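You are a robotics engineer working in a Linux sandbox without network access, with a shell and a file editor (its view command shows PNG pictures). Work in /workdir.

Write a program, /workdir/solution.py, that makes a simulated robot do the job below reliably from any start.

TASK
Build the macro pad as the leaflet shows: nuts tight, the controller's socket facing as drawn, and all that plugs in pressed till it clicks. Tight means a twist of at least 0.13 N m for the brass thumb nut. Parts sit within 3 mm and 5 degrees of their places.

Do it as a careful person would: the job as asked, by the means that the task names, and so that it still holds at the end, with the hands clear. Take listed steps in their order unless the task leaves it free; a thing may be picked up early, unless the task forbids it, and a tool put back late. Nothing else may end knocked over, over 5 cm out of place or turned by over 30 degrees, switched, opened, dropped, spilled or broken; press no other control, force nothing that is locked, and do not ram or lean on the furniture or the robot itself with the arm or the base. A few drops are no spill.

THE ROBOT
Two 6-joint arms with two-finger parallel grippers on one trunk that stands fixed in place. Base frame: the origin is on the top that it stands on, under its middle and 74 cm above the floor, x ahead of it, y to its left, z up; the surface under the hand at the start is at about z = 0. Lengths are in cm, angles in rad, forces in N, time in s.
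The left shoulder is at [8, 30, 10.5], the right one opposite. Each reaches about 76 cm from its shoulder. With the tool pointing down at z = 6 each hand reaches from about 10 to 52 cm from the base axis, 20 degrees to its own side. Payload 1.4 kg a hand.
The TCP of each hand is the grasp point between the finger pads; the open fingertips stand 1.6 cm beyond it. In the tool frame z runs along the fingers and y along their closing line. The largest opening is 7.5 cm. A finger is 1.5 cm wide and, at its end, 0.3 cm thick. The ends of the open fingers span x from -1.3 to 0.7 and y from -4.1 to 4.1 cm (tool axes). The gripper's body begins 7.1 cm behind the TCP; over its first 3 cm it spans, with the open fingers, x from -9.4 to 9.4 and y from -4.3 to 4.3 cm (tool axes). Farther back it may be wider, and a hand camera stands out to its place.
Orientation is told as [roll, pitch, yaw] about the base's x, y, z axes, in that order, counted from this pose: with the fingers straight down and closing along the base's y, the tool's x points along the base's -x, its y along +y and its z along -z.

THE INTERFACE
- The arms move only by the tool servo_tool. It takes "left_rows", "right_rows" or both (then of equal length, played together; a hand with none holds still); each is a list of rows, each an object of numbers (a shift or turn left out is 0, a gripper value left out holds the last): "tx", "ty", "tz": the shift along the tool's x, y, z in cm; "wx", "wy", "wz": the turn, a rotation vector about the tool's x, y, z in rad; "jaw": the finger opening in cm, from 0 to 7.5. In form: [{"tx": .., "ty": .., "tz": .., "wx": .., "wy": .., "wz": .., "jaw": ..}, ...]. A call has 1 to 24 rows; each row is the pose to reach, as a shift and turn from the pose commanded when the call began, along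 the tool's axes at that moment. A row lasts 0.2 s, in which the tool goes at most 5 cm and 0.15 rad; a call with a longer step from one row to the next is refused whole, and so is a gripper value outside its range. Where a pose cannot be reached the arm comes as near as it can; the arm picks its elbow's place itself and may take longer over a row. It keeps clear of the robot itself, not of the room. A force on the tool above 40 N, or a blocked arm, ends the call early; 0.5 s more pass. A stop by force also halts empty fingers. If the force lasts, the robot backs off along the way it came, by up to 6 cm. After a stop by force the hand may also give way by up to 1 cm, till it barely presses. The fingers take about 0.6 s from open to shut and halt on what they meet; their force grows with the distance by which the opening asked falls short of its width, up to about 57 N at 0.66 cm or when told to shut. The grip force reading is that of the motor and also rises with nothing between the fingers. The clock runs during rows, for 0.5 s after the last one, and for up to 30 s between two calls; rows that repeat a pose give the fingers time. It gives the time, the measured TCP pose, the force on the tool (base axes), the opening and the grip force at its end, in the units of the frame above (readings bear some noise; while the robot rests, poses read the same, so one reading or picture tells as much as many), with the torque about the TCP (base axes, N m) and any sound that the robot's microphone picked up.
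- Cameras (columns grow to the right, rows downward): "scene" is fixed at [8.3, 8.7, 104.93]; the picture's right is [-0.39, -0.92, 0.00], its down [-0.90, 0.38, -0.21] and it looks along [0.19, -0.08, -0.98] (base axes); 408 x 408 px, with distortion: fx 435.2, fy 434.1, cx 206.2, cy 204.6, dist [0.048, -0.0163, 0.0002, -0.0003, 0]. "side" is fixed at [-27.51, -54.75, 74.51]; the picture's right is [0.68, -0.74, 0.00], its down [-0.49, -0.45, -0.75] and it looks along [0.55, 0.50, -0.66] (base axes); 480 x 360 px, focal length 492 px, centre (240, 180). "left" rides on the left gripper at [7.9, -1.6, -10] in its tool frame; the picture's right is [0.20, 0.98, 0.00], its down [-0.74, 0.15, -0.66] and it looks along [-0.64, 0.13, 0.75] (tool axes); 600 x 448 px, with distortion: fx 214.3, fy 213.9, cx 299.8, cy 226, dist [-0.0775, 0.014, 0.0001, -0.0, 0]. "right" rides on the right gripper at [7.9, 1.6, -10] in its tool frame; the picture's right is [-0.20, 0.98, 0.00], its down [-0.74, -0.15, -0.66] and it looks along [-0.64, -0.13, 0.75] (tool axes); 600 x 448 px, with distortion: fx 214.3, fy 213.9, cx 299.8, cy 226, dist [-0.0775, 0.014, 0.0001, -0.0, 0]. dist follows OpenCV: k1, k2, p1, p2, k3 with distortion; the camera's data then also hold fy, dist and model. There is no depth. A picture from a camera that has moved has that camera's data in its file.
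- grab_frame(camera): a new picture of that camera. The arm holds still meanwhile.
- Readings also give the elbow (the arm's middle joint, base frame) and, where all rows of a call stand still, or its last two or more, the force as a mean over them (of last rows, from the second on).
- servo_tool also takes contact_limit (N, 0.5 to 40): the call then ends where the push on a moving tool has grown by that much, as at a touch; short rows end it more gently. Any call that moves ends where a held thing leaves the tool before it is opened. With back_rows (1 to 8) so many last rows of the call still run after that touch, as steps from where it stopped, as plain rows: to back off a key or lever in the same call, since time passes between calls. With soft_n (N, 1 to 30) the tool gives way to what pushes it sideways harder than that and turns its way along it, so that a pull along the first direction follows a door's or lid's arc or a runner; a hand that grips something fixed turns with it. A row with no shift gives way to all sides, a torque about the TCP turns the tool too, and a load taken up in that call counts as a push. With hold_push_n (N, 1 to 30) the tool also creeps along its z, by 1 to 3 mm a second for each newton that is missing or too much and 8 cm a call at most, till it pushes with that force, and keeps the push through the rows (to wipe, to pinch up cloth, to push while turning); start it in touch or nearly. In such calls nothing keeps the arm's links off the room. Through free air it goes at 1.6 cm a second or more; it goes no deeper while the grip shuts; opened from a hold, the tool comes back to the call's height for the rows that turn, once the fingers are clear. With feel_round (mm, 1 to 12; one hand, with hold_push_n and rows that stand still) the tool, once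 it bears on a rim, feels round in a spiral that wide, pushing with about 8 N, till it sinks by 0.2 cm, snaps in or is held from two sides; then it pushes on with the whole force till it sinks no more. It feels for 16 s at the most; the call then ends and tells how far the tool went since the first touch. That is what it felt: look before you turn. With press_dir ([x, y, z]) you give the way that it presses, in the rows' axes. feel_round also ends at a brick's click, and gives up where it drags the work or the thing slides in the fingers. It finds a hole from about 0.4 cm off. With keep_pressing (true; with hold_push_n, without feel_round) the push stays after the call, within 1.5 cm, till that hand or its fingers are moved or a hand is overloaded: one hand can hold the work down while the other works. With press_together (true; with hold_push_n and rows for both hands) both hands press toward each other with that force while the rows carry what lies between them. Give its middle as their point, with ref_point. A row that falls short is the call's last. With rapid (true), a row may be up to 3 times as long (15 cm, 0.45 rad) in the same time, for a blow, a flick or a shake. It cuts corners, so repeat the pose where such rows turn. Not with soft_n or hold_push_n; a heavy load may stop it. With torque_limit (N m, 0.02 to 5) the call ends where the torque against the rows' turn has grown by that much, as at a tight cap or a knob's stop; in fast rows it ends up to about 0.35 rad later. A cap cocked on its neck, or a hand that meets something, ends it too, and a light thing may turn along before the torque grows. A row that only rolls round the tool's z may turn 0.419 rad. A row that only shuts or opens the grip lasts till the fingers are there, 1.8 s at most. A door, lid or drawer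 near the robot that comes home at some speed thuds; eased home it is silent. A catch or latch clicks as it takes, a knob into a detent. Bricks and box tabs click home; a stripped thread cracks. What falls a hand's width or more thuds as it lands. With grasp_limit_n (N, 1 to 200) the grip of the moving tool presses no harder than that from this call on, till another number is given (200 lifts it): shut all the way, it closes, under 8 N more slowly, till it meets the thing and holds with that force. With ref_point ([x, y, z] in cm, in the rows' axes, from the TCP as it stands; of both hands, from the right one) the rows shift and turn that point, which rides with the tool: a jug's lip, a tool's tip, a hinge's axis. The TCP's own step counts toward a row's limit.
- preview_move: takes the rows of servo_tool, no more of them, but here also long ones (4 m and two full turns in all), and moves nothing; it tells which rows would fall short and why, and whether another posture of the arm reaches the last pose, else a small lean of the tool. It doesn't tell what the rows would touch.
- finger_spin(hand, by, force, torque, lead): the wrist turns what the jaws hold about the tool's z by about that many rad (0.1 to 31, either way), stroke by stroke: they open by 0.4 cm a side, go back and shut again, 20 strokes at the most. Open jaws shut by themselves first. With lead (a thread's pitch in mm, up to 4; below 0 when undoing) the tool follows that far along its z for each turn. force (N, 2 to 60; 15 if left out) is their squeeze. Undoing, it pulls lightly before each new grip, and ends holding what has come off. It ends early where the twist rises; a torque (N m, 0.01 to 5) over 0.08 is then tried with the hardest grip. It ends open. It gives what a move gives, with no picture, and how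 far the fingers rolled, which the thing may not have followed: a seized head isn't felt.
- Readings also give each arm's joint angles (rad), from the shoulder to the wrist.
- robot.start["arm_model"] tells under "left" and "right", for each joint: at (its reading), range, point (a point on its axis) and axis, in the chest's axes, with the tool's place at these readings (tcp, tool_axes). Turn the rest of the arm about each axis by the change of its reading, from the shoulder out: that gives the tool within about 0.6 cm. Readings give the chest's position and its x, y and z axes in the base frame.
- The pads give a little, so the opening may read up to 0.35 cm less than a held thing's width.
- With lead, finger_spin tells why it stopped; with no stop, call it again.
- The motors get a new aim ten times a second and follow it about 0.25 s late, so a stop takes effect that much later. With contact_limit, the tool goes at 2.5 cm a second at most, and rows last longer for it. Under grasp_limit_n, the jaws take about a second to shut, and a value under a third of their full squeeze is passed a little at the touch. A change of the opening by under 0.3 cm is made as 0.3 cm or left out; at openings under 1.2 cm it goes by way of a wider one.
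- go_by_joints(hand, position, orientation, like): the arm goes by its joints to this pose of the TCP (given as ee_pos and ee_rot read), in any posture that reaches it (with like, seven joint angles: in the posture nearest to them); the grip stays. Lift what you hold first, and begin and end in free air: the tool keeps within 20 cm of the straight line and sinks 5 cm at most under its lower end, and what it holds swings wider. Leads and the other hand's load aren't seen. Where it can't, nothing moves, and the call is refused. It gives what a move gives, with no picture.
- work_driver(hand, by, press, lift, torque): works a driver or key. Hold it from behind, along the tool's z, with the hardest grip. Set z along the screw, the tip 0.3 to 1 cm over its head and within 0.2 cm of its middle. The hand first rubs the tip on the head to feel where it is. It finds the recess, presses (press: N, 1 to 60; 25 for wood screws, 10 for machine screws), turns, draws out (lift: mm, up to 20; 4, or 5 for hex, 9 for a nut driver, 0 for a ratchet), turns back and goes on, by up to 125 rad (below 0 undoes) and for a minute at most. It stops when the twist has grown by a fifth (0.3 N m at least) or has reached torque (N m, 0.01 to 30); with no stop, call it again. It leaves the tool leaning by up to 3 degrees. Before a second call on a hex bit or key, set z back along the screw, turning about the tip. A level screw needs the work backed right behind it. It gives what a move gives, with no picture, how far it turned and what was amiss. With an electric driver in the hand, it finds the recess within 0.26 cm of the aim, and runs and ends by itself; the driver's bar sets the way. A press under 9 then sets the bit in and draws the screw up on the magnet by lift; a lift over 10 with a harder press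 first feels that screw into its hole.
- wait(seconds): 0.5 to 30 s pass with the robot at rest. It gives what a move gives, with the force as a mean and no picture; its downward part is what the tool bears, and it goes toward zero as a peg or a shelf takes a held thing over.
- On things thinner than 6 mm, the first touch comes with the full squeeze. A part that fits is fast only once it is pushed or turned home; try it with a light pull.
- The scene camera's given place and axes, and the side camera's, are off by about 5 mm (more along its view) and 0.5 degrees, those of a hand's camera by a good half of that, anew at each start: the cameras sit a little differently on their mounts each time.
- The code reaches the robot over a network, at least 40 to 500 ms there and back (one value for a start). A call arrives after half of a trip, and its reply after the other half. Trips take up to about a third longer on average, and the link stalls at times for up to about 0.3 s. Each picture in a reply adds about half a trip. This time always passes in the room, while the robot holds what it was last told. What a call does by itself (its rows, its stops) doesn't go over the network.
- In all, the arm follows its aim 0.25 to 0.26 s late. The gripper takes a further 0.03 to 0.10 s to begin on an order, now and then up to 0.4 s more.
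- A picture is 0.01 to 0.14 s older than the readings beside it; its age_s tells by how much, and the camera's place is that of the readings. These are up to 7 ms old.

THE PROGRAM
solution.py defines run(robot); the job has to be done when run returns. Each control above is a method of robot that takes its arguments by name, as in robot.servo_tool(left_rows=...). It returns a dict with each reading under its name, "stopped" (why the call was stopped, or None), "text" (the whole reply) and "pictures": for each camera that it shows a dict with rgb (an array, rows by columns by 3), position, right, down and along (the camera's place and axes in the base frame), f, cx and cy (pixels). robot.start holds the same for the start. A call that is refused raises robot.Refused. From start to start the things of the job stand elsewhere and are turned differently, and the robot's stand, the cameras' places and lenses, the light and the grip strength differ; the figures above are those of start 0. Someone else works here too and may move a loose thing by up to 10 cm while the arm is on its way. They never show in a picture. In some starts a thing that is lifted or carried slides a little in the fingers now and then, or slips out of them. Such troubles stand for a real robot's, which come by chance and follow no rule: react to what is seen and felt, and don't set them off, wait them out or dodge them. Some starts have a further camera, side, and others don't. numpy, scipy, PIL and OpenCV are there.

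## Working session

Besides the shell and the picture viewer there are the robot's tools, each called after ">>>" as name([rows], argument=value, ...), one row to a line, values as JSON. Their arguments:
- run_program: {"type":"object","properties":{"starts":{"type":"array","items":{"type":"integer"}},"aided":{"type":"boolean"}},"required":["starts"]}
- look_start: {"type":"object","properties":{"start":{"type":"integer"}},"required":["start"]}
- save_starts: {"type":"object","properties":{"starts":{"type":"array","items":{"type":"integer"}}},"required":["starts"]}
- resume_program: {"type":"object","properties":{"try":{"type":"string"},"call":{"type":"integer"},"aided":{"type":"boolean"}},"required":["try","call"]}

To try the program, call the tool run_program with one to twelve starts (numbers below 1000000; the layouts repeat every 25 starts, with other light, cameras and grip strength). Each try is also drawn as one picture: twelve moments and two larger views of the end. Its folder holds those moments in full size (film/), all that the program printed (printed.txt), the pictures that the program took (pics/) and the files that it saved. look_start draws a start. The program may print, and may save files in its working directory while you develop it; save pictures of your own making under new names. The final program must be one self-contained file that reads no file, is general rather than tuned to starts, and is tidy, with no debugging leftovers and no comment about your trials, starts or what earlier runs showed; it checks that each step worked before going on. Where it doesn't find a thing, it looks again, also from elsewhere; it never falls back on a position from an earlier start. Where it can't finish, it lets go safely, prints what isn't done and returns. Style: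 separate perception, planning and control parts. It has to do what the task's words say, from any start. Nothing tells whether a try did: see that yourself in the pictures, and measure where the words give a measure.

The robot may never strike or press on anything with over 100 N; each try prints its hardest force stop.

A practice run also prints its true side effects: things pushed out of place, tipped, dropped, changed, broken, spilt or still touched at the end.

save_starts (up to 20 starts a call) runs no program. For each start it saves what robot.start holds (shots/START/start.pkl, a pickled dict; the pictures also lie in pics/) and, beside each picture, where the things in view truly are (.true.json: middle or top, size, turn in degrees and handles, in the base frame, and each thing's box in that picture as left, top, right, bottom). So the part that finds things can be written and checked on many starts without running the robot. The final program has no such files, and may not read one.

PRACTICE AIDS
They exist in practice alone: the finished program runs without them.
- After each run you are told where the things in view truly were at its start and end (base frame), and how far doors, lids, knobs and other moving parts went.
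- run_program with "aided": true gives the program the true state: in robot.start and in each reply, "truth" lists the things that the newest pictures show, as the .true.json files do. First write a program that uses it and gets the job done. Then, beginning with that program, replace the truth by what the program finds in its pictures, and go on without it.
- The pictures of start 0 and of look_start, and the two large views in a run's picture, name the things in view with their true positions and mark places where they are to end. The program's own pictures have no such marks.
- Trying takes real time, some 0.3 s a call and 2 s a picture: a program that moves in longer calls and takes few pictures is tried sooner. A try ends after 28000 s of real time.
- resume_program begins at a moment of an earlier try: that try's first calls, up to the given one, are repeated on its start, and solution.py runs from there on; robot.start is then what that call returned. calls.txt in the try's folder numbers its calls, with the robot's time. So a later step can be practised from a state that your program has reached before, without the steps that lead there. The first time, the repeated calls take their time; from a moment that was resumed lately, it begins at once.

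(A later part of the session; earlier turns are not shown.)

```bash
cd /workdir; cat src/55_grasps.py
```

```text
# ================================================================ planning: grasps

HARDEST = 200.0
PLATE_GRIP = 15.0
PLATE_BITE = 0.5          # how far the fingertips reach past the middle of a plate's edge, if the table lets them
NUT_OPENING = 3.2
ALONG, ACROSS = (0.0, math.pi), (math.pi / 2, -math.pi / 2)      # the hand's yaws at which its fingers close along v, along u
PITCHES = (0.0, -0.2, 0.2, -0.4, 0.4, -0.55, 0.55, -0.7, 0.7)

# For fitting a part: how high over its foot the fingertips end, and the hand's yaws that leave the fingers room on the pad.
FITTING = {NUT: (0.4, ()), KNOB: (0.5, ALONG), CONTROLLER: (0.8, ACROSS), DISPLAY: (0.32, ACROSS),
           **{part: (0.84, ALONG) for part in SWITCHES.values()}, **{part: (0.35, ALONG) for part in CAPS.values()}}


class Grasp:
    """A way to hold a thing."""

    def __init__(self, tips, yaw, pitch, width, gap, cost, force=HARDEST, fitting=True, touching=False, first=None):
        self.hand = tool_pose(tips, yaw, pitch) @ shifted(z=-FINGERTIP)      # in the thing's frame
        self.yaw, self.cost, self.force = yaw, cost + 3 * abs(pitch), force
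        self.width, self.opening = width, width + gap
        self.fitting = fitting        # whether the thing can be built in as it is held
        self.touching = touching      # whether the fingertips are set on something before they shut
        self.first = first or self    # a wider grasp that first squares the thing up between the fingers

    def sweep(self):
        """Points in the hand's frame that the fingers' ends take up as they come down open and shut."""
        across = (self.width / 2 + 0.35, self.opening / 2 + 0.1, self.opening / 2 + 0.45)
        along = ((-0.6, 1.4), (0, 1.4), (0.65, 1.4), (-1.2, 0.7), (0.7, 0.7), (-2.4, -0.7), (-0.8, -0.7), (0.7, -0.7), (-3.3, -1.8))
        return np.array([(x, side * y, z) for x, z in along for y in across for side in (-1, 1)])


def fingertips(opening):
    return np.vstack([finger_corners(opening, side)[:4] for side in (-1, 1)])


def plate_grasps(plate, frame, floor):
    """Ways to take a plate: by its long edges, and the circuit board also by its encoder.

    The floor tells how high what lies under the plate is at some points.
    """
    grasps, heavy, lean = [], plate is BASE, math.asin(frame[2, 1])
    for yaw, pitch, u, roll in itertools.product(ALONG, PITCHES, (0, -1, 1) if heavy else (0, -1.6, 1.6, -3.2, 3.2, -4.8, 4.8),
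                                                 (0, -lean) if abs(lean) > 0.1 and not heavy else (0,)):
        tips = (PLATE_BITE + HALF_WIDTH * abs(math.sin(roll))) * tool_pose([0, 0, 0], yaw, pitch)[:3, 2]
        grasps.append(Grasp(tips, yaw, pitch, 2 * HALF_WIDTH * math.cos(roll) - 0.05, 1.25, (1.0 if heavy else 0.3) * abs(u) + 8 * abs(roll),
                            HARDEST if heavy else PLATE_GRIP))
        grasps[-1].hand = pose(rotation([roll, 0, 0]), [u, 0, -plate.thickness / 2]) @ grasps[-1].hand
    tips = np.array([[carry(frame @ grasp.hand, fingertips(opening)) for opening in (grasp.opening, grasp.width)] for grasp in grasps])
    for grasp, (opened, shut) in zip(grasps, (tips[..., 2] - floor(tips)).min(-1)):
        rise = max(-opened, -shut, 0)
        grasp.hand = shifted(z=rise / frame[2, 2]) @ grasp.hand
        grasp.touching = opened + rise < 0.15
        grasp.cost += (2 if grasp.touching else 9) * rise + 4 * (rise > PLATE_BITE + 0.05)
    if plate is BOARD:
        grasps += [Grasp([KNOB_U, 0, 0.17 + 0.4 * abs(pitch)], yaw, pitch, 1.15, 1.2, 0.8)
                   for yaw in ALONG + ACROSS for pitch in (0, -0.2, 0.2, -0.4)]
    return grasps


@functools.cache
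def part_grasps(part):
    """Ways to take a small part: upright ones with which it can be fitted, and any with which it can be moved."""
    grasps, tips = [], [0, 0, FITTING[part][0]]
    for yaw in ALONG + ACROSS if part.turns else np.arange(-5, 7) * math.pi / 6:
        width = 2 * part.half_sizes[0 if yaw in ACROSS else 1] - 0.12
        if part is not CONTROLLER:
            flange = 0.09 * (part in SWITCHES.values())      # a switch is held above it
            grasps.append(Grasp(tips, yaw, 0, width - flange, 1.0 + flange, 0))
        elif yaw in ACROSS:      # by the header on its board
            grasps.append(Grasp(tips, yaw, 0, 0.89, 0.5, 0, touching=True, first=Grasp([0, 0, 0.35], yaw, 0, width, 1.0, 0, PLATE_GRIP)))
        sides = [(yaw, width, 0.3 * width)] + [(yaw + math.pi / 4, 1.38 * width, 2.0)] * (part.turns == 4)      # or by two corners
        grasps += [Grasp([0, 0, 0.3 + 0.55 * abs(pitch)], turn, pitch, span, 1.1, cost, fitting=False)
                   for turn, span, cost in sides for pitch in PITCHES]
    return grasps


# ================================================================ planning: moves

Move = collections.namedtuple("Move", "cost body grasp target")


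class Planner:
    """Chooses the arm, the grasp and the place for each move.

    Where a thing may go is given as its landings: a function of an arm's body and a grasp that lists (cost, pose).
    """

    def __init__(self, room, bodies):
        self.room, self.scene, self.bodies = room, room.scene, bodies
        self.tried = []      # poses in which a hand has gone for something
        self.shunned = []    # poses in which a hand could not put something down

    def others(self):
        """For each arm's body, the balls of the other arm as it waits."""
        postures = {body: body.posture(self.room.parking(body), 0) for body in self.bodies}
        return {body: np.vstack([other.arm_balls(postures[other]), other.hand_balls(postures[other])])
                for body, other in zip(self.bodies, self.bodies[::-1])}

    def strain(self, body, hand, opening, load=NO_LOAD):
        """The cost of working with the hand in this pose and just above it; infinite where that can't be done."""
        gap = self.room.clearance(body, hand, opening, load, self.others[body])
        if gap > 0.1:
            gap = min(gap, self.room.clearance(body, shifted(z=3.5) @ hand, opening, load, self.others[body]))
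        if gap <= 0.1:
            return math.inf
        slack = min(body.slack(body.posture(place, 0)).min() for place in (hand, shifted(z=3.5) @ hand))
        return 1.5 * max(1.5 - gap, 0) + 4 * max(0.2 - slack, 0) if slack > 0.04 else math.inf

    def obstruction(self, thing, frame, grasps):
        """For each grasp on a thing at this pose, the cost of what is or may be in the fingers' way."""
        points = np.array([carry(frame @ grasp.hand, grasp.sweep()) for grasp in grasps])
        struck = (points[..., 2] < self.scene.heights(points, 0.15, (thing,))) & (points[..., 2] > 0)
        unsure = (points[..., 2] < 1.8) & ~self.scene.vacant(points)
        strange = unsure & (points[..., 2] < STICK_TOP + 0.1) & self.scene.occupied(points, thing, frame)
        return 0.05 * unsure.sum(1) + 0.35 * strange.sum(1) + 3.0 * struck.any(1) + 0.5 * struck.sum(1)

    def repetition(self, hand):
        """The cost of going for something as a hand has before: with the fingers at the same spots, or in the same pose."""
        near = [old for old in self.tried if distance(hand, old) < 0.8 and abs(hand[:3, 1] @ old[:3, 1]) > 0.9]
        return sum(0.8 + 0.8 * (norm(turn_vector(inverse(hand) @ old)) < 0.15) for old in near)

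    def moves(self, thing, frame, landings):
        """All the ways to take a thing at this pose to one of its landings."""
        def floor(points):
            tops = self.scene.heights(points, 0.1, (thing,) + PARTS)
            return tops * (tops < points[..., 2] + PLATE_BITE + 0.3)

        for grasp in plate_grasps(thing, frame, floor) if thing in LAYERS else part_grasps(thing):
            for body in self.bodies:
                if body.posture(frame @ grasp.hand) is not None:
                    cost, target = min(landings(body, grasp), key=lambda landing: landing[0], default=(math.inf, None))
                    if cost < math.inf:
                        cost += grasp.cost + self.strain(body, frame @ grasp.first.hand, grasp.first.opening)
                    if cost < math.inf:
                        yield Move(cost, body, grasp, target)

    def ranked(self, thing, frame, landings):
        """Those moves, the safest first."""
        moves = list(self.moves(thing, frame, landings))
        if not moves:
            return []
        costs = self.obstruction(thing, frame, [move.grasp.first for move in moves])
        costs += [self.repetition(frame @ move.grasp.hand) for move in moves]
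        return sorted((move._replace(cost=move.cost + cost) for move, cost in zip(moves, costs)), key=lambda move: move.cost)

    def viewpoints(self, body, lens, opening, thing, held, hand):
        """Poses near one over the pad from which the camera sees the pad past the plate in the hand, the best first."""
        plate, pad, load = self.scene.top, self.scene.pad, carry_balls(held, thing.balls)
        points = carry(self.scene.marks[plate].frame, plate.points)
        sides = ((plate.normals[:, 1] > 0.9, 25), (plate.normals[:, 1] < -0.9, 25), (np.abs(plate.normals[:, 0]) > 0.9, 8))
        free = cv2.erode(beside_gripper(lens, body, opening, carry(held, thing.corners)), np.ones((17, 17)), borderValue=0)
        back, options = pad[:3, 0] * np.sign(pad[:3, 0] @ hand[:3, 0]), []
        for along, across in itertools.product((2.5, 5.0, 0.0), (6.5, -6.5, 8.0, -8.0, 5.0, -5.0)):
            spot = raised(body, shifted(*along * back + across * pad[:3, 1]) @ hand, 7.5)
            gap, camera = self.room.clearance(body, spot, opening, load, self.others[body]), spot @ body.camera_in_hand()
            if gap > 0 and carry(spot, load[:, :3])[:, 2].min() > PAD_TOP + 0.8:
                shown = sample(free, lens.project(carry(inverse(camera), points)), cv2.INTER_NEAREST, cv2.BORDER_CONSTANT)
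                worth = shown * np.minimum(level_sharpness(lens, camera, points) / 10, 1) ** 2
                options.append((sum(min(worth[side].sum() / enough, 1) for side, enough in sides)
                                + 0.3 * min(gap, 1.5) - 0.03 * distance(spot, hand), spot))
        return [spot for _, spot in sorted(options, key=lambda option: -option[0])]

    def stack_landings(self, plate, pad):
        """A plate's poses on the stack, in the pad's frame."""
        def landings(body, grasp):
            for turn in (np.eye(4), HALF_TURN)[:plate.turns]:
                target = shifted(z=LAYER_TOP[plate]) @ turn
                hand = pad @ target @ grasp.hand
                cost = self.strain(body, shifted(z=0.7) @ hand, grasp.opening)
                if cost < math.inf:
                    points = carry(shifted(z=0.4) @ hand, grasp.sweep())
                    yield cost + 3.0 * (points[:, 2] < self.scene.heights(points, 0.15, (plate, self.scene.top, BASE))).any(), target
        return landings

    def stroke(self, body, seat, pad):
        """The least and the greatest yaw between which a hand can turn a nut."""
        place = carry(pad, seat.place + [0, 0, 0.5 + FINGERTIP])
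        away = place[:2] - body.chain.foot
        yaws = math.atan2(away[1], away[0]) + np.arange(-1.95, 2.0, 0.15)
        easy = [self.strain(body, tool_pose(place, yaw), NUT_OPENING) < 1.4 for yaw in yaws]
        runs = [[yaw for yaw, _ in run] for good, run in itertools.groupby(zip(yaws, easy), lambda pair: pair[1]) if good]
        run = max(runs, key=len, default=[0.0])
        spare = max(run[-1] - run[0] - 2.9, 0) / 2
        return run[0] + spare, run[-1] - spare

    def approaches(self, body, seat, pad):
        """The yaws on the pad at which a hand can serve a seat, each with its cost."""
        if seat.part is NUT:
            low, high = self.stroke(body, seat, pad)
            return [(4 / (high - low) - 1.3, high - yaw_of(pad))] if high - low > 1.4 else []
        tips = seat.place + [0, 0, FITTING[seat.part][0] + FINGERTIP]
        costs = [(self.strain(body, pad @ tool_pose(tips, yaw), 3.5), yaw) for yaw in FITTING[seat.part][1]]
        return [(cost + 0.3 * (yaw != 0), yaw) for cost, yaw in costs if cost < math.inf]

    def seat_landings(self, seat, pad):
        """A small part's poses in its seat, in the pad's frame."""
        approaches, turns = {body: self.approaches(body, seat, pad) for body in self.bodies}, seat.part.turns

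        def landings(body, grasp):
            return [(cost, flat_pose(*seat.place, yaw - grasp.yaw)) for cost, yaw in approaches[body]
                    if grasp.fitting and (turns == 0 or abs(wrapped(yaw - grasp.yaw, 2 * math.pi / turns)) < 0.1)]
        return landings

    def crowds(self, pad):
        """Whether a pad that stands here is where a hand has to lean out to take a part from beside its arm's foot."""
        offsets = [(frame, frame[:2, 3] - body.chain.foot) for thing, frame in self.scene.things() if thing in PARTS for body in self.bodies]
        return any(over(BASE, pad, frame[:3, 3] + np.r_[9 * unit(away), 0], 7.5)[0] for frame, away in offsets if norm(away) < 9.8)

    def hardship(self, pad):
        """The cost of the worst seat of a pad that stands here."""
        worst = 2.0 * self.crowds(pad)
        for seat in NUT_SEATS + [PLUG_SEATS[i] for i in (0, 2, 5, -1)]:
            costs = [cost for body in self.bodies for cost, _ in self.approaches(body, seat, pad)]
            worst = max(worst, min(costs, default=math.inf))
            if worst == math.inf:
                break
        return worst

    def pad_on(self, base):
        """The pad's frame on a base at this pose, turned the way that is less work."""
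        def work(pad):
            jobs = [(plate, self.stack_landings(plate, pad)) for plate in (BOARD, SWITCH_PLATE)]
            jobs.append((CONTROLLER, self.seat_landings(PLUG_SEATS[0], pad)))
            known = [(thing, self.scene.whereabouts(thing), landings) for thing, landings in jobs]
            return self.hardship(pad) + sum(min([move.cost for move in self.moves(*job)] + [4.0 if job[0] in LAYERS else 1.5])
                                            for job in known if job[1] is not None)
        return min((levelled(base, 0), levelled(base, 0) @ HALF_TURN), key=work)

    def free_places(self, thing, frame, margin):
        """Poses on the table with bare table all round, the handiest first."""
        grid = Grid(1.0, (0, 48), (self.scene.table_end, self.scene.kit_end))
        points = grid.points(0.7)
        free = self.scene.vacant(points) | over(thing, frame, points, 1.0)[0] & (frame[2, 3] < thing.rest + 0.3)
        free = (free & (self.scene.heights(points, 0.5, (thing,) if thing in LAYERS else ()) == 0)).astype(np.uint8)
        reach = np.min([np.abs(np.linalg.norm(points[..., :2] - body.chain.foot, axis=-1) - 28) for body in self.bodies], 0)
        costs = 0.05 * np.maximum(reach - 5, 0) + 0.04 * np.linalg.norm(points[..., :2] - frame[:2, 3], axis=-1)
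        costs += 0.15 * np.maximum(18 - np.hypot(grid.x, grid.y), 0) + 0.1 * np.maximum(self.scene.table_end + 12 - grid.y, 0)
        window, places = Grid(1.0, (-13, 14), (-13, 14)).points(0), []
        for turn in np.arange(-11, 13) * math.pi / 12 if thing in LAYERS else np.arange(-5, 7) * math.pi / 6:
            yaw = yaw_of(frame) + turn
            footprint = over(thing, flat_pose(yaw=yaw), window, margin)[0].astype(np.uint8)
            cells = np.argwhere(cv2.erode(free, footprint, borderValue=0))
            places += [(costs[i, j] + 0.1 * abs(turn), i, j, yaw) for i, j in cells if thing in LAYERS or i % 2 == j % 2 == 0]
        return [flat_pose(grid.x[i, j], grid.y[i, j], thing.rest, yaw) for _, i, j, yaw in sorted(places)]

    def shelves(self, thing):
        """A plate's poses on top of the loose plates that are needed after it."""
        later = LAYERS[LAYERS.index(thing) + 1:] if thing in LAYERS[1:] else ()
        return [mark.frame @ shifted(z=thing.thickness) @ turn for plate, mark in self.scene.marks.items() for turn in (np.eye(4), HALF_TURN)
                if plate in later and not plate.fittings and tilt_of(mark.frame) < 0.03 and self.scene.lying_on(plate) is None]

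    def onto_table(self, thing, frame, holds, useful):
        """The first of these moves that can end on a free place of the table that is useful; None if none can."""
        roomy, tight = (self.free_places(thing, frame, margin) for margin in ((1.6, 1.0) if thing in LAYERS else (2.6, 1.8)))
        useless = np.full((1, 4, 4), math.inf)
        for most, places in ((1.0, roomy), (1.0, tight), (1.0, self.shelves(thing)), (2.2, roomy + tight)):
            for target in places:
                if (np.abs(useless - target) < [0.2, 0.2, 0.2, 1.5]).all((1, 2)).any():
                    continue
                for move in holds:
                    hand, load = target @ move.grasp.hand, carry_balls(inverse(move.grasp.hand), thing.balls)
                    if all(distance(hand, old) > 5 for old in self.shunned) and self.strain(move.body, hand, move.grasp.opening, load) < most:
                        if useful(target):
                            return move._replace(target=target)
                        useless = np.vstack([useless, [target]])
                        break
        return None

    def aside(self, thing, frame, useful):
        """A move that puts a thing on a free place of the table that is useful; None if there is none."""
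        moves = self.ranked(thing, frame, lambda body, grasp: [(0.0, None)])
        holds = [move for body in self.bodies for move in [move for move in moves if move.body is body][:2]]
        return self.onto_table(thing, frame, [move for move in moves if any(move is hold for hold in holds)
                                              and move.cost < moves[0].cost + 2.5], useful)

    def leads_to(self, thing, landings):
        """Tells of a place whether a thing can be taken from there straight to one of its landings."""
        return lambda place: any(move.cost < 1.5 for move in self.moves(thing, place, landings))

    def inward(self, thing, frame):
        """A move that brings a thing nearer to where both hands reach; None if there is none."""
        return self.aside(thing, frame, lambda place: abs(place[1, 3]) < abs(frame[1, 3]) - 4 and 18 < place[0, 3] < 36)

    def next_move(self, thing, frame, landings):
        """The next move on a thing's way to one of its landings, and whether it is the last."""
        moves = self.ranked(thing, frame, landings)
        if moves and moves[0].cost < 3.2:
            return moves[0], True
        relay = self.aside(thing, frame, self.leads_to(thing, landings))
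        if moves and (relay is None or relay.cost + 1.5 > moves[0].cost):
            return moves[0], True
        return relay or self.inward(thing, frame), False

    def clearing(self, plate, frame):
        """A move that gets a plate out of the way; None if there is none."""
        handy = self.scene.top and self.aside(plate, frame, self.leads_to(plate, self.stack_landings(plate, self.scene.pad)))
        return handy or self.aside(plate, frame, lambda place: True)

    def resiting(self, base):
        """A move that brings the base to where the hands can work better; None if it had best stay."""
        def hardship(place):
            return min(self.hardship(levelled(place, 0) @ turn) for turn in (np.eye(4), HALF_TURN))

        here = hardship(base) if tilt_of(base) < 0.035 and base[2, 3] < BASE.rest + 0.3 else math.inf
        if here < 1.5:
            return None
        move = self.aside(BASE, base, lambda place: not self.crowds(place) and self.hardship(levelled(place, 0)) < 0.8)
        return move if move or here < math.inf else self.aside(BASE, base, lambda place: hardship(place) < math.inf)


class SeatSearch:
    """Where a seat may be, given the places at which the part has not sunk into it."""

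    def __init__(self, middle):
        span = np.arange(-0.6, 0.61, 0.03)
        self.places = np.stack(np.meshgrid(span, span), -1) + middle
        square = span ** 2 + span[:, None] ** 2
        self.chance = sum(np.exp(-square / (2 * spread ** 2)) / spread ** 2 for spread in (0.08, 0.18))

    def missed(self, place):
        self.chance *= 1 - 0.85 * np.exp(-(np.linalg.norm(self.places - place, axis=-1) / 0.1) ** 4)

    def best(self):
        return self.places.reshape(-1, 2)[cv2.GaussianBlur(self.chance, (0, 0), 2.5).argmax()]
```

```bash
cd /workdir; cat src/20_kinematics.py src/50_room.py
```

```text
# ================================================================ arm model

JOINTS = [0, 1, 3, 4, 5, 6]      # the third of the seven readings is a dummy


def angle_about(axis, start, end):
    start, end = start - axis * (axis @ start), end - axis * (axis @ end)
    return math.atan2(axis @ cross(start, end), start @ end)


class Chain:
    """Forward and inverse kinematics of one arm as its motors tell them."""

    def __init__(self, model, chest):
        self.rest = np.array(model["at"])[JOINTS]
        self.limits = np.array(model["range"])[JOINTS]
        self.axes = unit(np.array(model["axis"])[JOINTS])
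        self.points = np.array(model["point"])[JOINTS] + chest
        axes = Rotation.from_matrix(np.array(model["tool_axes"]).T).as_matrix()
        self.tool = pose(axes, np.array(model["tcp"]) + chest)
        self.wrist = self.points[5] + self.axes[5] * (self.axes[5] @ (self.points[4] - self.points[5]))
        self.foot = self.points[0][:2]

    def forward(self, joints):
        """The tool's pose, and each joint's axis and a point on it."""
        frame, axes, points = np.eye(4), [], []
        for axis, point, angle in zip(self.axes, self.points, joints - self.rest):
            axes.append(frame[:3, :3] @ axis)
            points.append(carry(frame, point))
            turn = rotation(axis * angle)
            frame = frame @ pose(turn, point - turn @ point)
        return frame @ self.tool, np.array(axes), np.array(points)

    def solve(self, target, stretch=False):
        """The elbow-up joint angles for a tool pose, limits aside; if it is too far, None or a stretched arm."""
        swing, hinge, _, _, nod, roll = self.axes
        base, shoulder, elbow, knuckle = self.points[:4]
        motion = target @ inverse(self.tool)
        wrist = carry(motion, self.wrist)
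        q1 = angle_about(swing, self.wrist - base, wrist - base)
        back = rotation(-q1 * swing)
        wrist, turn = base + back @ (wrist - base), back @ motion[:3, :3]
        side = hinge @ cross(nod, roll)
        q5 = (math.asin(np.clip(hinge @ turn @ roll, -1, 1)) - math.asin(hinge @ roll)) * np.sign(side)
        pitch = angle_about(hinge, rotation(q5 * nod) @ roll, turn @ roll)
        q6 = angle_about(roll, nod, rotation(-q5 * nod) @ rotation(-pitch * hinge) @ turn @ nod)
        span = wrist + rotation(pitch * hinge) @ (knuckle - self.wrist) - shoulder
        upper, fore = elbow - shoulder, knuckle - elbow
        cosine = (span @ span - upper @ upper - fore @ fore) / (2 * norm(upper) * norm(fore))
        if abs(cosine) > 1 and not stretch:
            return None
        q3 = math.acos(np.clip(cosine, -1, 1)) - angle_about(hinge, upper, fore)
        q2 = angle_about(hinge, upper + rotation(q3 * hinge) @ fore, span)
        joints = self.rest + [q1, q2, q3, pitch - q2 - q3, q5, q6]
        joints[[0, 5]] = wrapped(joints[[0, 5]])
        return joints

    def slack(self, joints):
        """How far each joint is from the nearer end of its range."""
        return np.minimum(joints - self.limits[:, 0], self.limits[:, 1] - joints)


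class Body:
    """Where a hand and its camera truly are: the motors' readings with the errors found in pictures.

    The errors are, six numbers each: the readings' origin, the joints' zeros, the joints' sag and
    the camera's mount.
    """

    SPREAD = np.r_[[1.5] * 3, [0.02] * 3, [0.02] * 3, 0.06, 0.04, 0.05, [0.005] * 6, [0.05] * 3, [0.005] * 3]
    MASSES = (1.0, 1.0, 0.5, 0.9)     # upper arm, forearm, wrist, hand (kg, roughly)

    def __init__(self, side, start):
        self.side = side
        self.chain = Chain(start["arm_model"][side], np.array(start["chest position"]))
        picture = start["pictures"][side]
        axes = Rotation.from_matrix(np.c_[picture["right"], picture["down"], picture["along"]])
        self.mount = inverse(read_pose(start, side)) @ pose(axes.as_matrix(), picture["position"])
        self.errors = np.zeros(len(self.SPREAD))

    def loads(self, joints):
        """The weight's torque on each joint (N m)."""
        tool, axes, points = self.chain.forward(joints)
        middles = [(points[1] + points[2]) / 2, (points[2] + points[3]) / 2, points[4], carry(tool, [-3, 0, -10])]
        torques = np.zeros(6)
        for last, middle, mass in zip((1, 2, 4, 5), middles, self.MASSES):
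            torques[:last + 1] += (np.cross(middle - points, -UP * mass * 0.098) * axes).sum(1)[:last + 1]
        return torques

    def _origin(self):
        foot = shifted(*self.chain.foot)
        return foot @ twisted(self.errors[:6]) @ inverse(foot)

    def camera_in_hand(self):
        return twisted(self.errors[18:]) @ self.mount

    def joints(self, reading):
        """The true joint angles at a reading of the tool's pose."""
        joints = self.chain.solve(self._origin() @ reading, stretch=True)
        return joints + self.errors[6:12] + self.errors[12:18] * self.loads(joints)

    def hand(self, reading):
        """The hand's true pose at a reading of the tool's pose."""
        return self.chain.forward(self.joints(reading))[0]

    def reading_for(self, hand):
        """What the tool's pose reads when the hand has this true pose."""
        joints = self.chain.solve(hand, stretch=True) - self.errors[6:12]
        unloaded = joints - self.errors[12:18] * self.loads(joints)
        unloaded = joints - self.errors[12:18] * self.loads(unloaded)
        return inverse(self._origin()) @ self.chain.forward(unloaded)[0]

    def slack(self, joints):
        """How far each joint is from the nearer end of its range, truly or by its reading."""
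        true, read = self.chain.slack(joints), joints - self.errors[6:12]
        if true.min() < 0.35:
            read = read - self.errors[12:18] * self.loads(joints)
        return np.minimum(true, self.chain.slack(read))

    def posture(self, hand, least_slack=0.04):
        """The true joint angles for a pose of the hand; None if it is out of reach."""
        joints = self.chain.solve(hand)
        return joints if joints is not None and self.slack(joints).min() > least_slack else None

    def leaning(self, hand, most=0.9):
        """The pose with the fingers leant outward as little as is needed to reach it with ease; None if that won't do."""
        outward, best, ease = unit(hand[:2, 3] - self.chain.foot), None, 0.02
        for lean in np.arange(0, most + 0.01, 0.05):
            leant = pose(rotation(lean * np.array([outward[1], -outward[0], 0])) @ hand[:3, :3], hand[:3, 3])
            joints = self.chain.solve(leant)
            slack = -1.0 if joints is None else self.slack(joints).min()
            if slack > 0.06:
                return leant
            if slack > ease + 0.005:
                best, ease = leant, slack
        return best

    def arm_balls(self, joints):
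        """Balls (x, y, z, radius) that fill the arm from its foot to its forearm."""
        _, _, points = self.chain.forward(joints)
        foot = np.r_[self.chain.foot, 3.0]
        links = ((foot, points[1], 3, 4.4), (points[1], points[2], 8, 3.8), (points[2], points[3], 8, 3.8))
        return np.array([np.r_[a + (b - a) * share, radius] for a, b, count, radius in links
                         for share in np.linspace(0, 1, count)])

    def hand_balls(self, joints):
        """Balls that fill the wrist, the gripper's body and the camera."""
        tool, _, points = self.chain.forward(joints)
        lens, motor = self.mount[:3, 3], points[4] + 2.0 * unit(points[4] - carry(tool, [-4.4, 0, -16.6]))
        local = [(x, y, -8.7, 2.0) for x in (-7.6, -4.4, -1.2) for y in (-3, 0, 3)] + [(-4.4, 0, z, 3.6) for z in (-12, -16)]
        local += [(*(lens + [0.3, 0, -0.8]), 2.0), (4, lens[1], -12.5, 1.6), (1, lens[1], -14, 1.6)]
        local = np.array(local, float)
        local[:, :3] = carry(tool, local[:, :3])
        return np.vstack([local, np.r_[points[4], 4.2], np.r_[motor, 3.6], np.r_[points[3], 4.2], np.r_[(points[3] + points[4]) / 2, 4.2]])

    def error_twists(self, reading):
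        """How each error moves the camera: one column each, a shift at the origin and a turn."""
        joints = self.joints(reading)
        tool, axes, points = self.chain.forward(joints)
        hinges = np.vstack([np.cross(points, axes).T, axes.T])
        return np.hstack([adjoint(shifted(*self.chain.foot)), hinges, hinges * self.loads(joints), adjoint(tool)])


def read_pose(reply, side):
    turn = Rotation.from_euler("xyz", reply[side + "_ee_rot"]).as_matrix()
    return pose(turn @ TOOL_DOWN, reply[side + "_ee_pos"])


# ================================================================ planning: ways through the air

# The trunk between the arms, as balls (x, y, z, radius).
MAST = np.array([(0, 0, 0, 6.2), (0, 0, 3.5, 6.2), (0, 0, 8, 4.8), (0, 0, 12, 3.8)]
                + [(-0.25 * (z - 12), 0, z, 3.4) for z in range(16, 50, 4)], float)
BENCH_GAPS = (2.6, 4.4)           # from the table's right edge to the bench beside it: at the near end, and farther on
BENCH_PIPE = (3.7, 8.3, 1.1)      # a pipe along the bench: gap, z, radius
LEAFLET_SLOPE = 1.08
CRUISE = 8.6          # the grasp point's height between places
DETOURS = ((), (30.0,), (22.0,), (26.0, 0.8), (32.0, 0.4), (20.0, 0.4))      # inner radius, fan
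NO_LOAD = np.zeros((0, 4))


def ball_gaps(first, second):
    return np.linalg.norm(first[:, None, :3] - second[:, :3], axis=-1) - first[:, None, 3] - second[:, 3]


def carry_balls(frame, balls):
    return np.c_[carry(frame, balls[:, :3]), balls[:, 3]]


def finger_balls(opening):
    slices = ((0, 0.2, 1.0, 0.6), (-0.7, 0.3, -0.5, 1.3), (-1.2, 0.6, -2.5, 1.7), (-3, 0.8, -4, 1.8),
              (-0.8, 1.0, -5.5, 1.7), (-4.6, 1.0, -5.7, 1.7))
    return np.array([(x, side * (opening / 2 + y), z, radius) for x, y, z, radius in slices for side in (-1, 1)])


class Room:
    """What the arms have to keep clear of."""

    def __init__(self, scene):
        self.scene = scene

    def margin(self, balls):
        """The least gap between these balls and the furniture, the leaflets and the trunk."""
        x, y, z, radius = balls.T
        beyond = self.scene.table_end - y
        gaps = [np.interp(x, (10, 14), BENCH_GAPS) - beyond - radius, ball_gaps(balls, MAST),
                np.hypot(BENCH_PIPE[0] - beyond, BENCH_PIPE[1] - z) - BENCH_PIPE[2] - radius]
        if x.max() > 35:
            feet, places = self.scene.leaflets.T[:, :, None]
            front = (feet - x) * math.sin(LEAFLET_SLOPE) + z * math.cos(LEAFLET_SLOPE)
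            gaps.append(np.hypot(np.maximum(front, 0), np.maximum(np.abs(y - places) - 1, 0)) - radius)
        return min(gap.min() for gap in gaps)

    def headroom(self, balls):
        """The least gap between these balls and the things on the table."""
        low = balls[balls[:, 2] - balls[:, 3] < 6]
        return (low[:, 2] - low[:, 3] - np.maximum(self.scene.heights(low[:, :3], 1.5), 1.2)).min() if len(low) else math.inf

    def clearance(self, body, hand, opening=WIDE_OPEN, load=NO_LOAD, others=NO_LOAD):
        """The least gap of an arm with its hand at this pose to the room, to itself and to other balls."""
        joints = body.posture(hand, 0.015)
        if joints is None:
            return -math.inf
        links, gripper = body.arm_balls(joints), body.hand_balls(joints)
        moving = np.vstack([gripper[:-2], carry_balls(hand, np.vstack([finger_balls(opening), load]))])
        whole = np.vstack([moving, gripper[-2:], links[11:]])
        return min(self.margin(whole), self.headroom(gripper), ball_gaps(moving, links[:10]).min() - 0.2,
                   ball_gaps(whole, others).min(initial=99) - 1.0)

    def above(self, body, hand, height, *bulk):
        """A pose over another at about this height: straight above it if that is clear, else a little aside."""
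        def worth(option):
            return min(self.clearance(body, option, *bulk), 1.5) - 0.15 * distance(option, hand) - 0.3 * max(height - option[2, 3], 0)

        straight = raised(body, hand, height)
        if worth(straight) > 1.0:
            return straight
        aside = [raised(body, shifted(*shift) @ hand, height) for reach in (2.5, 5.0) for shift in disc(reach, 0)[::3]]
        return max([straight] + aside, key=worth)

    def parking(self, body):
        """Where a hand waits."""
        for bearing in np.sign(body.chain.foot[1]) * np.radians([45, 30, 15, 0]):
            hand = tool_pose([*(body.chain.foot + 22 * np.array([math.cos(bearing), math.sin(bearing)])), 11], bearing)
            if self.clearance(body, hand) > 3.5:
                break
        return hand


def raised(body, hand, height):
    """The pose above another at this height; where the arm can't get there, as high as it can."""
    for level in np.arange(height, hand[2, 3], -1.0):
        higher = body.leaning(shifted(z=level - hand[2, 3]) @ hand, 0.2)
        if higher is not None:
            return higher
    return hand


def sweep(body, start, end, inner=None, fan=math.pi):
    """Poses from one pose to another round the arm's foot, by way of an inner radius within a fan if one is given."""
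    def polar(hand):
        away = hand[:2, 3] - body.chain.foot
        bearing = math.atan2(away[1], away[0])
        return np.array([norm(away), bearing, hand[2, 3], wrapped(hand_yaw(hand) - bearing)])

    marks = [polar(start), polar(end)]
    leans = [pose(rotation(-UP * hand_yaw(hand)) @ hand[:3, :3]) for hand in (start, end)]
    if inner is not None:
        marks[1:1] = [np.r_[inner, np.clip(mark[1], -fan, fan), max(mark[2], CRUISE), mark[3]] for mark in marks]
    legs = [max(math.hypot(b[0] - a[0], (b[1] - a[1]) * max(a[0], b[0]), b[2] - a[2]) / 4.0,
                abs(b[1] + b[3] - a[1] - a[3]) / 0.135, abs(b[3] - a[3]) / 0.2, 1e-3) for a, b in zip(marks, marks[1:])]
    count = math.ceil(max(sum(legs), norm(turn_vector(inverse(leans[0]) @ leans[1])) / 0.1))
    stations, path = np.cumsum([0] + legs) / sum(legs), []
    for share in np.arange(1, count) / count:
        reach, bearing, height, turn = (np.interp(share, stations, values) for values in np.array(marks).T)
        spot = body.chain.foot + reach * np.array([math.cos(bearing), math.sin(bearing)])
        hand = flat_pose(*spot, height, bearing + turn) @ blend(*leans, share)
        leant = body.leaning(hand)
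        path.append(hand if leant is None else leant)
    return path + [end]


def route(room, body, start, goal, opening=WIDE_OPEN, load=NO_LOAD, others=NO_LOAD):
    """Poses that lead up from the start, across and down to the goal; None if no way is clear."""
    def clear(hand):
        return room.clearance(body, hand, opening, load, others)

    def sag(hand):
        return CRUISE - 3.6 - carry(hand, load[:, :3])[:, 2].min(initial=99)

    if clear(goal) < -0.5:
        return None
    first, last = (room.above(body, hand, CRUISE, opening, load, others) for hand in (start, goal))
    wanted, least = min(2.0, clear(first), clear(last)) - 0.4, min(0.0, clear(first), clear(last)) - 0.3
    ways = []
    for detour in DETOURS:
        path = sweep(body, first, last, *detour)
        gap = min(clear(hand) for hand in path)
        droop = max(map(sag, path)) - max(sag(first), sag(last), 0)
        if gap > least and droop < 1.6:
            ways.append((max(wanted - gap, droop), [first] + path + [goal]))
            if ways[-1][0] <= 0:
                break
    return min(ways, key=lambda way: way[0], default=(0, None))[1]


class Survey:
    """Chooses the places to look from, so that the table is seen twice and from many postures."""

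    GOOD = 4.5      # pixels per cm
    LEAST_GAIN = {"left": 4, "right": 14}      # cells

    def __init__(self, room, lens, variant, near=None):
        self.room, self.lens, self.variant, self.grid = room, lens, variant, Grid(2.0)
        self.points = self.grid.points(0.5)
        x, y = self.grid.x, self.grid.y
        wanted = (x > 1) & (x < 54) & (y < min(28, room.scene.kit_end)) if near is None else np.hypot(x - near[0, 3], y - near[1, 3]) < 13
        wanted &= np.hypot(x, y) > 7
        self.wanted = {"left": wanted & (y > -6), "right": wanted & (y < 8)}
        self.seen = np.zeros(self.grid.shape)
        self.candidates, self.rolls = {}, {"left": [], "right": []}

    def concerns(self, body):
        return self.wanted[body.side].sum() > 20

    def _cover(self, camera, clear):
        pixels = self.lens.project(carry(inverse(camera), self.points))
        steep = camera[2, 3] / np.linalg.norm(self.points - camera[:3, 3], axis=-1)
        return clear(pixels) & (level_sharpness(self.lens, camera, self.points) * steep > self.GOOD)

    def add(self, view):
        self.rolls[view.body.side].append(view.body.joints(view.reading)[5])
        self.seen += self._cover(view.camera, lambda pixels: view.shows(pixels, 12))

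    def _prepare(self, body):
        free = cv2.erode(beside_gripper(self.lens, body, WIDE_OPEN), np.ones((25, 25)), borderValue=0)
        found = []
        for reach, bearing, turn, pitch in itertools.product(
                (17, 25, 33, 39), np.radians(np.arange(-100, 101, 20) + 7 * self.variant % 20), (-1.7, -0.85, 0, 0.85, 1.7), (0.25, 0)):
            spot = body.chain.foot + reach * np.array([math.cos(bearing), math.sin(bearing)])
            hand = tool_pose([*spot, 11.5], bearing + turn, pitch)
            joints = body.posture(hand, 0.06)
            if joints is not None:
                cover = self._cover(hand @ body.camera_in_hand(),
                                    lambda pixels: sample(free, pixels, cv2.INTER_NEAREST, cv2.BORDER_CONSTANT) > 0)
                found.append((hand, joints, cover))
        return found

    def next_way(self, body, start, others):
        """The way to the pose that shows most of the wanted cells still unseen; None if none is worth it."""
        if body.side not in self.candidates:
            self.candidates[body.side] = self._prepare(body)
        need = np.select([self.seen == 0, self.seen == 1], [1.0, 0.3]) * self.wanted[body.side]
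        need *= self.grid.y > self.room.scene.table_end
        options, here = self.candidates[body.side], body.chain.solve(start, stretch=True)
        gains = np.array([need[cover].sum() for _, _, cover in options])
        effort = np.array([1 + 0.12 * np.abs(joints - here).max()
                           + 0.3 * (np.abs(self.rolls[body.side] - joints[5]) < 0.6).sum() for _, joints, _ in options])
        for index in np.argsort(-gains / effort):
            hand = options[index][0]
            if gains[index] >= self.LEAST_GAIN[body.side] and self.room.clearance(body, hand, others=others) > 3.5:
                way = route(self.room, body, start, hand, others=others)
                if way is not None:
                    del options[index]
                    return way
        return None
```

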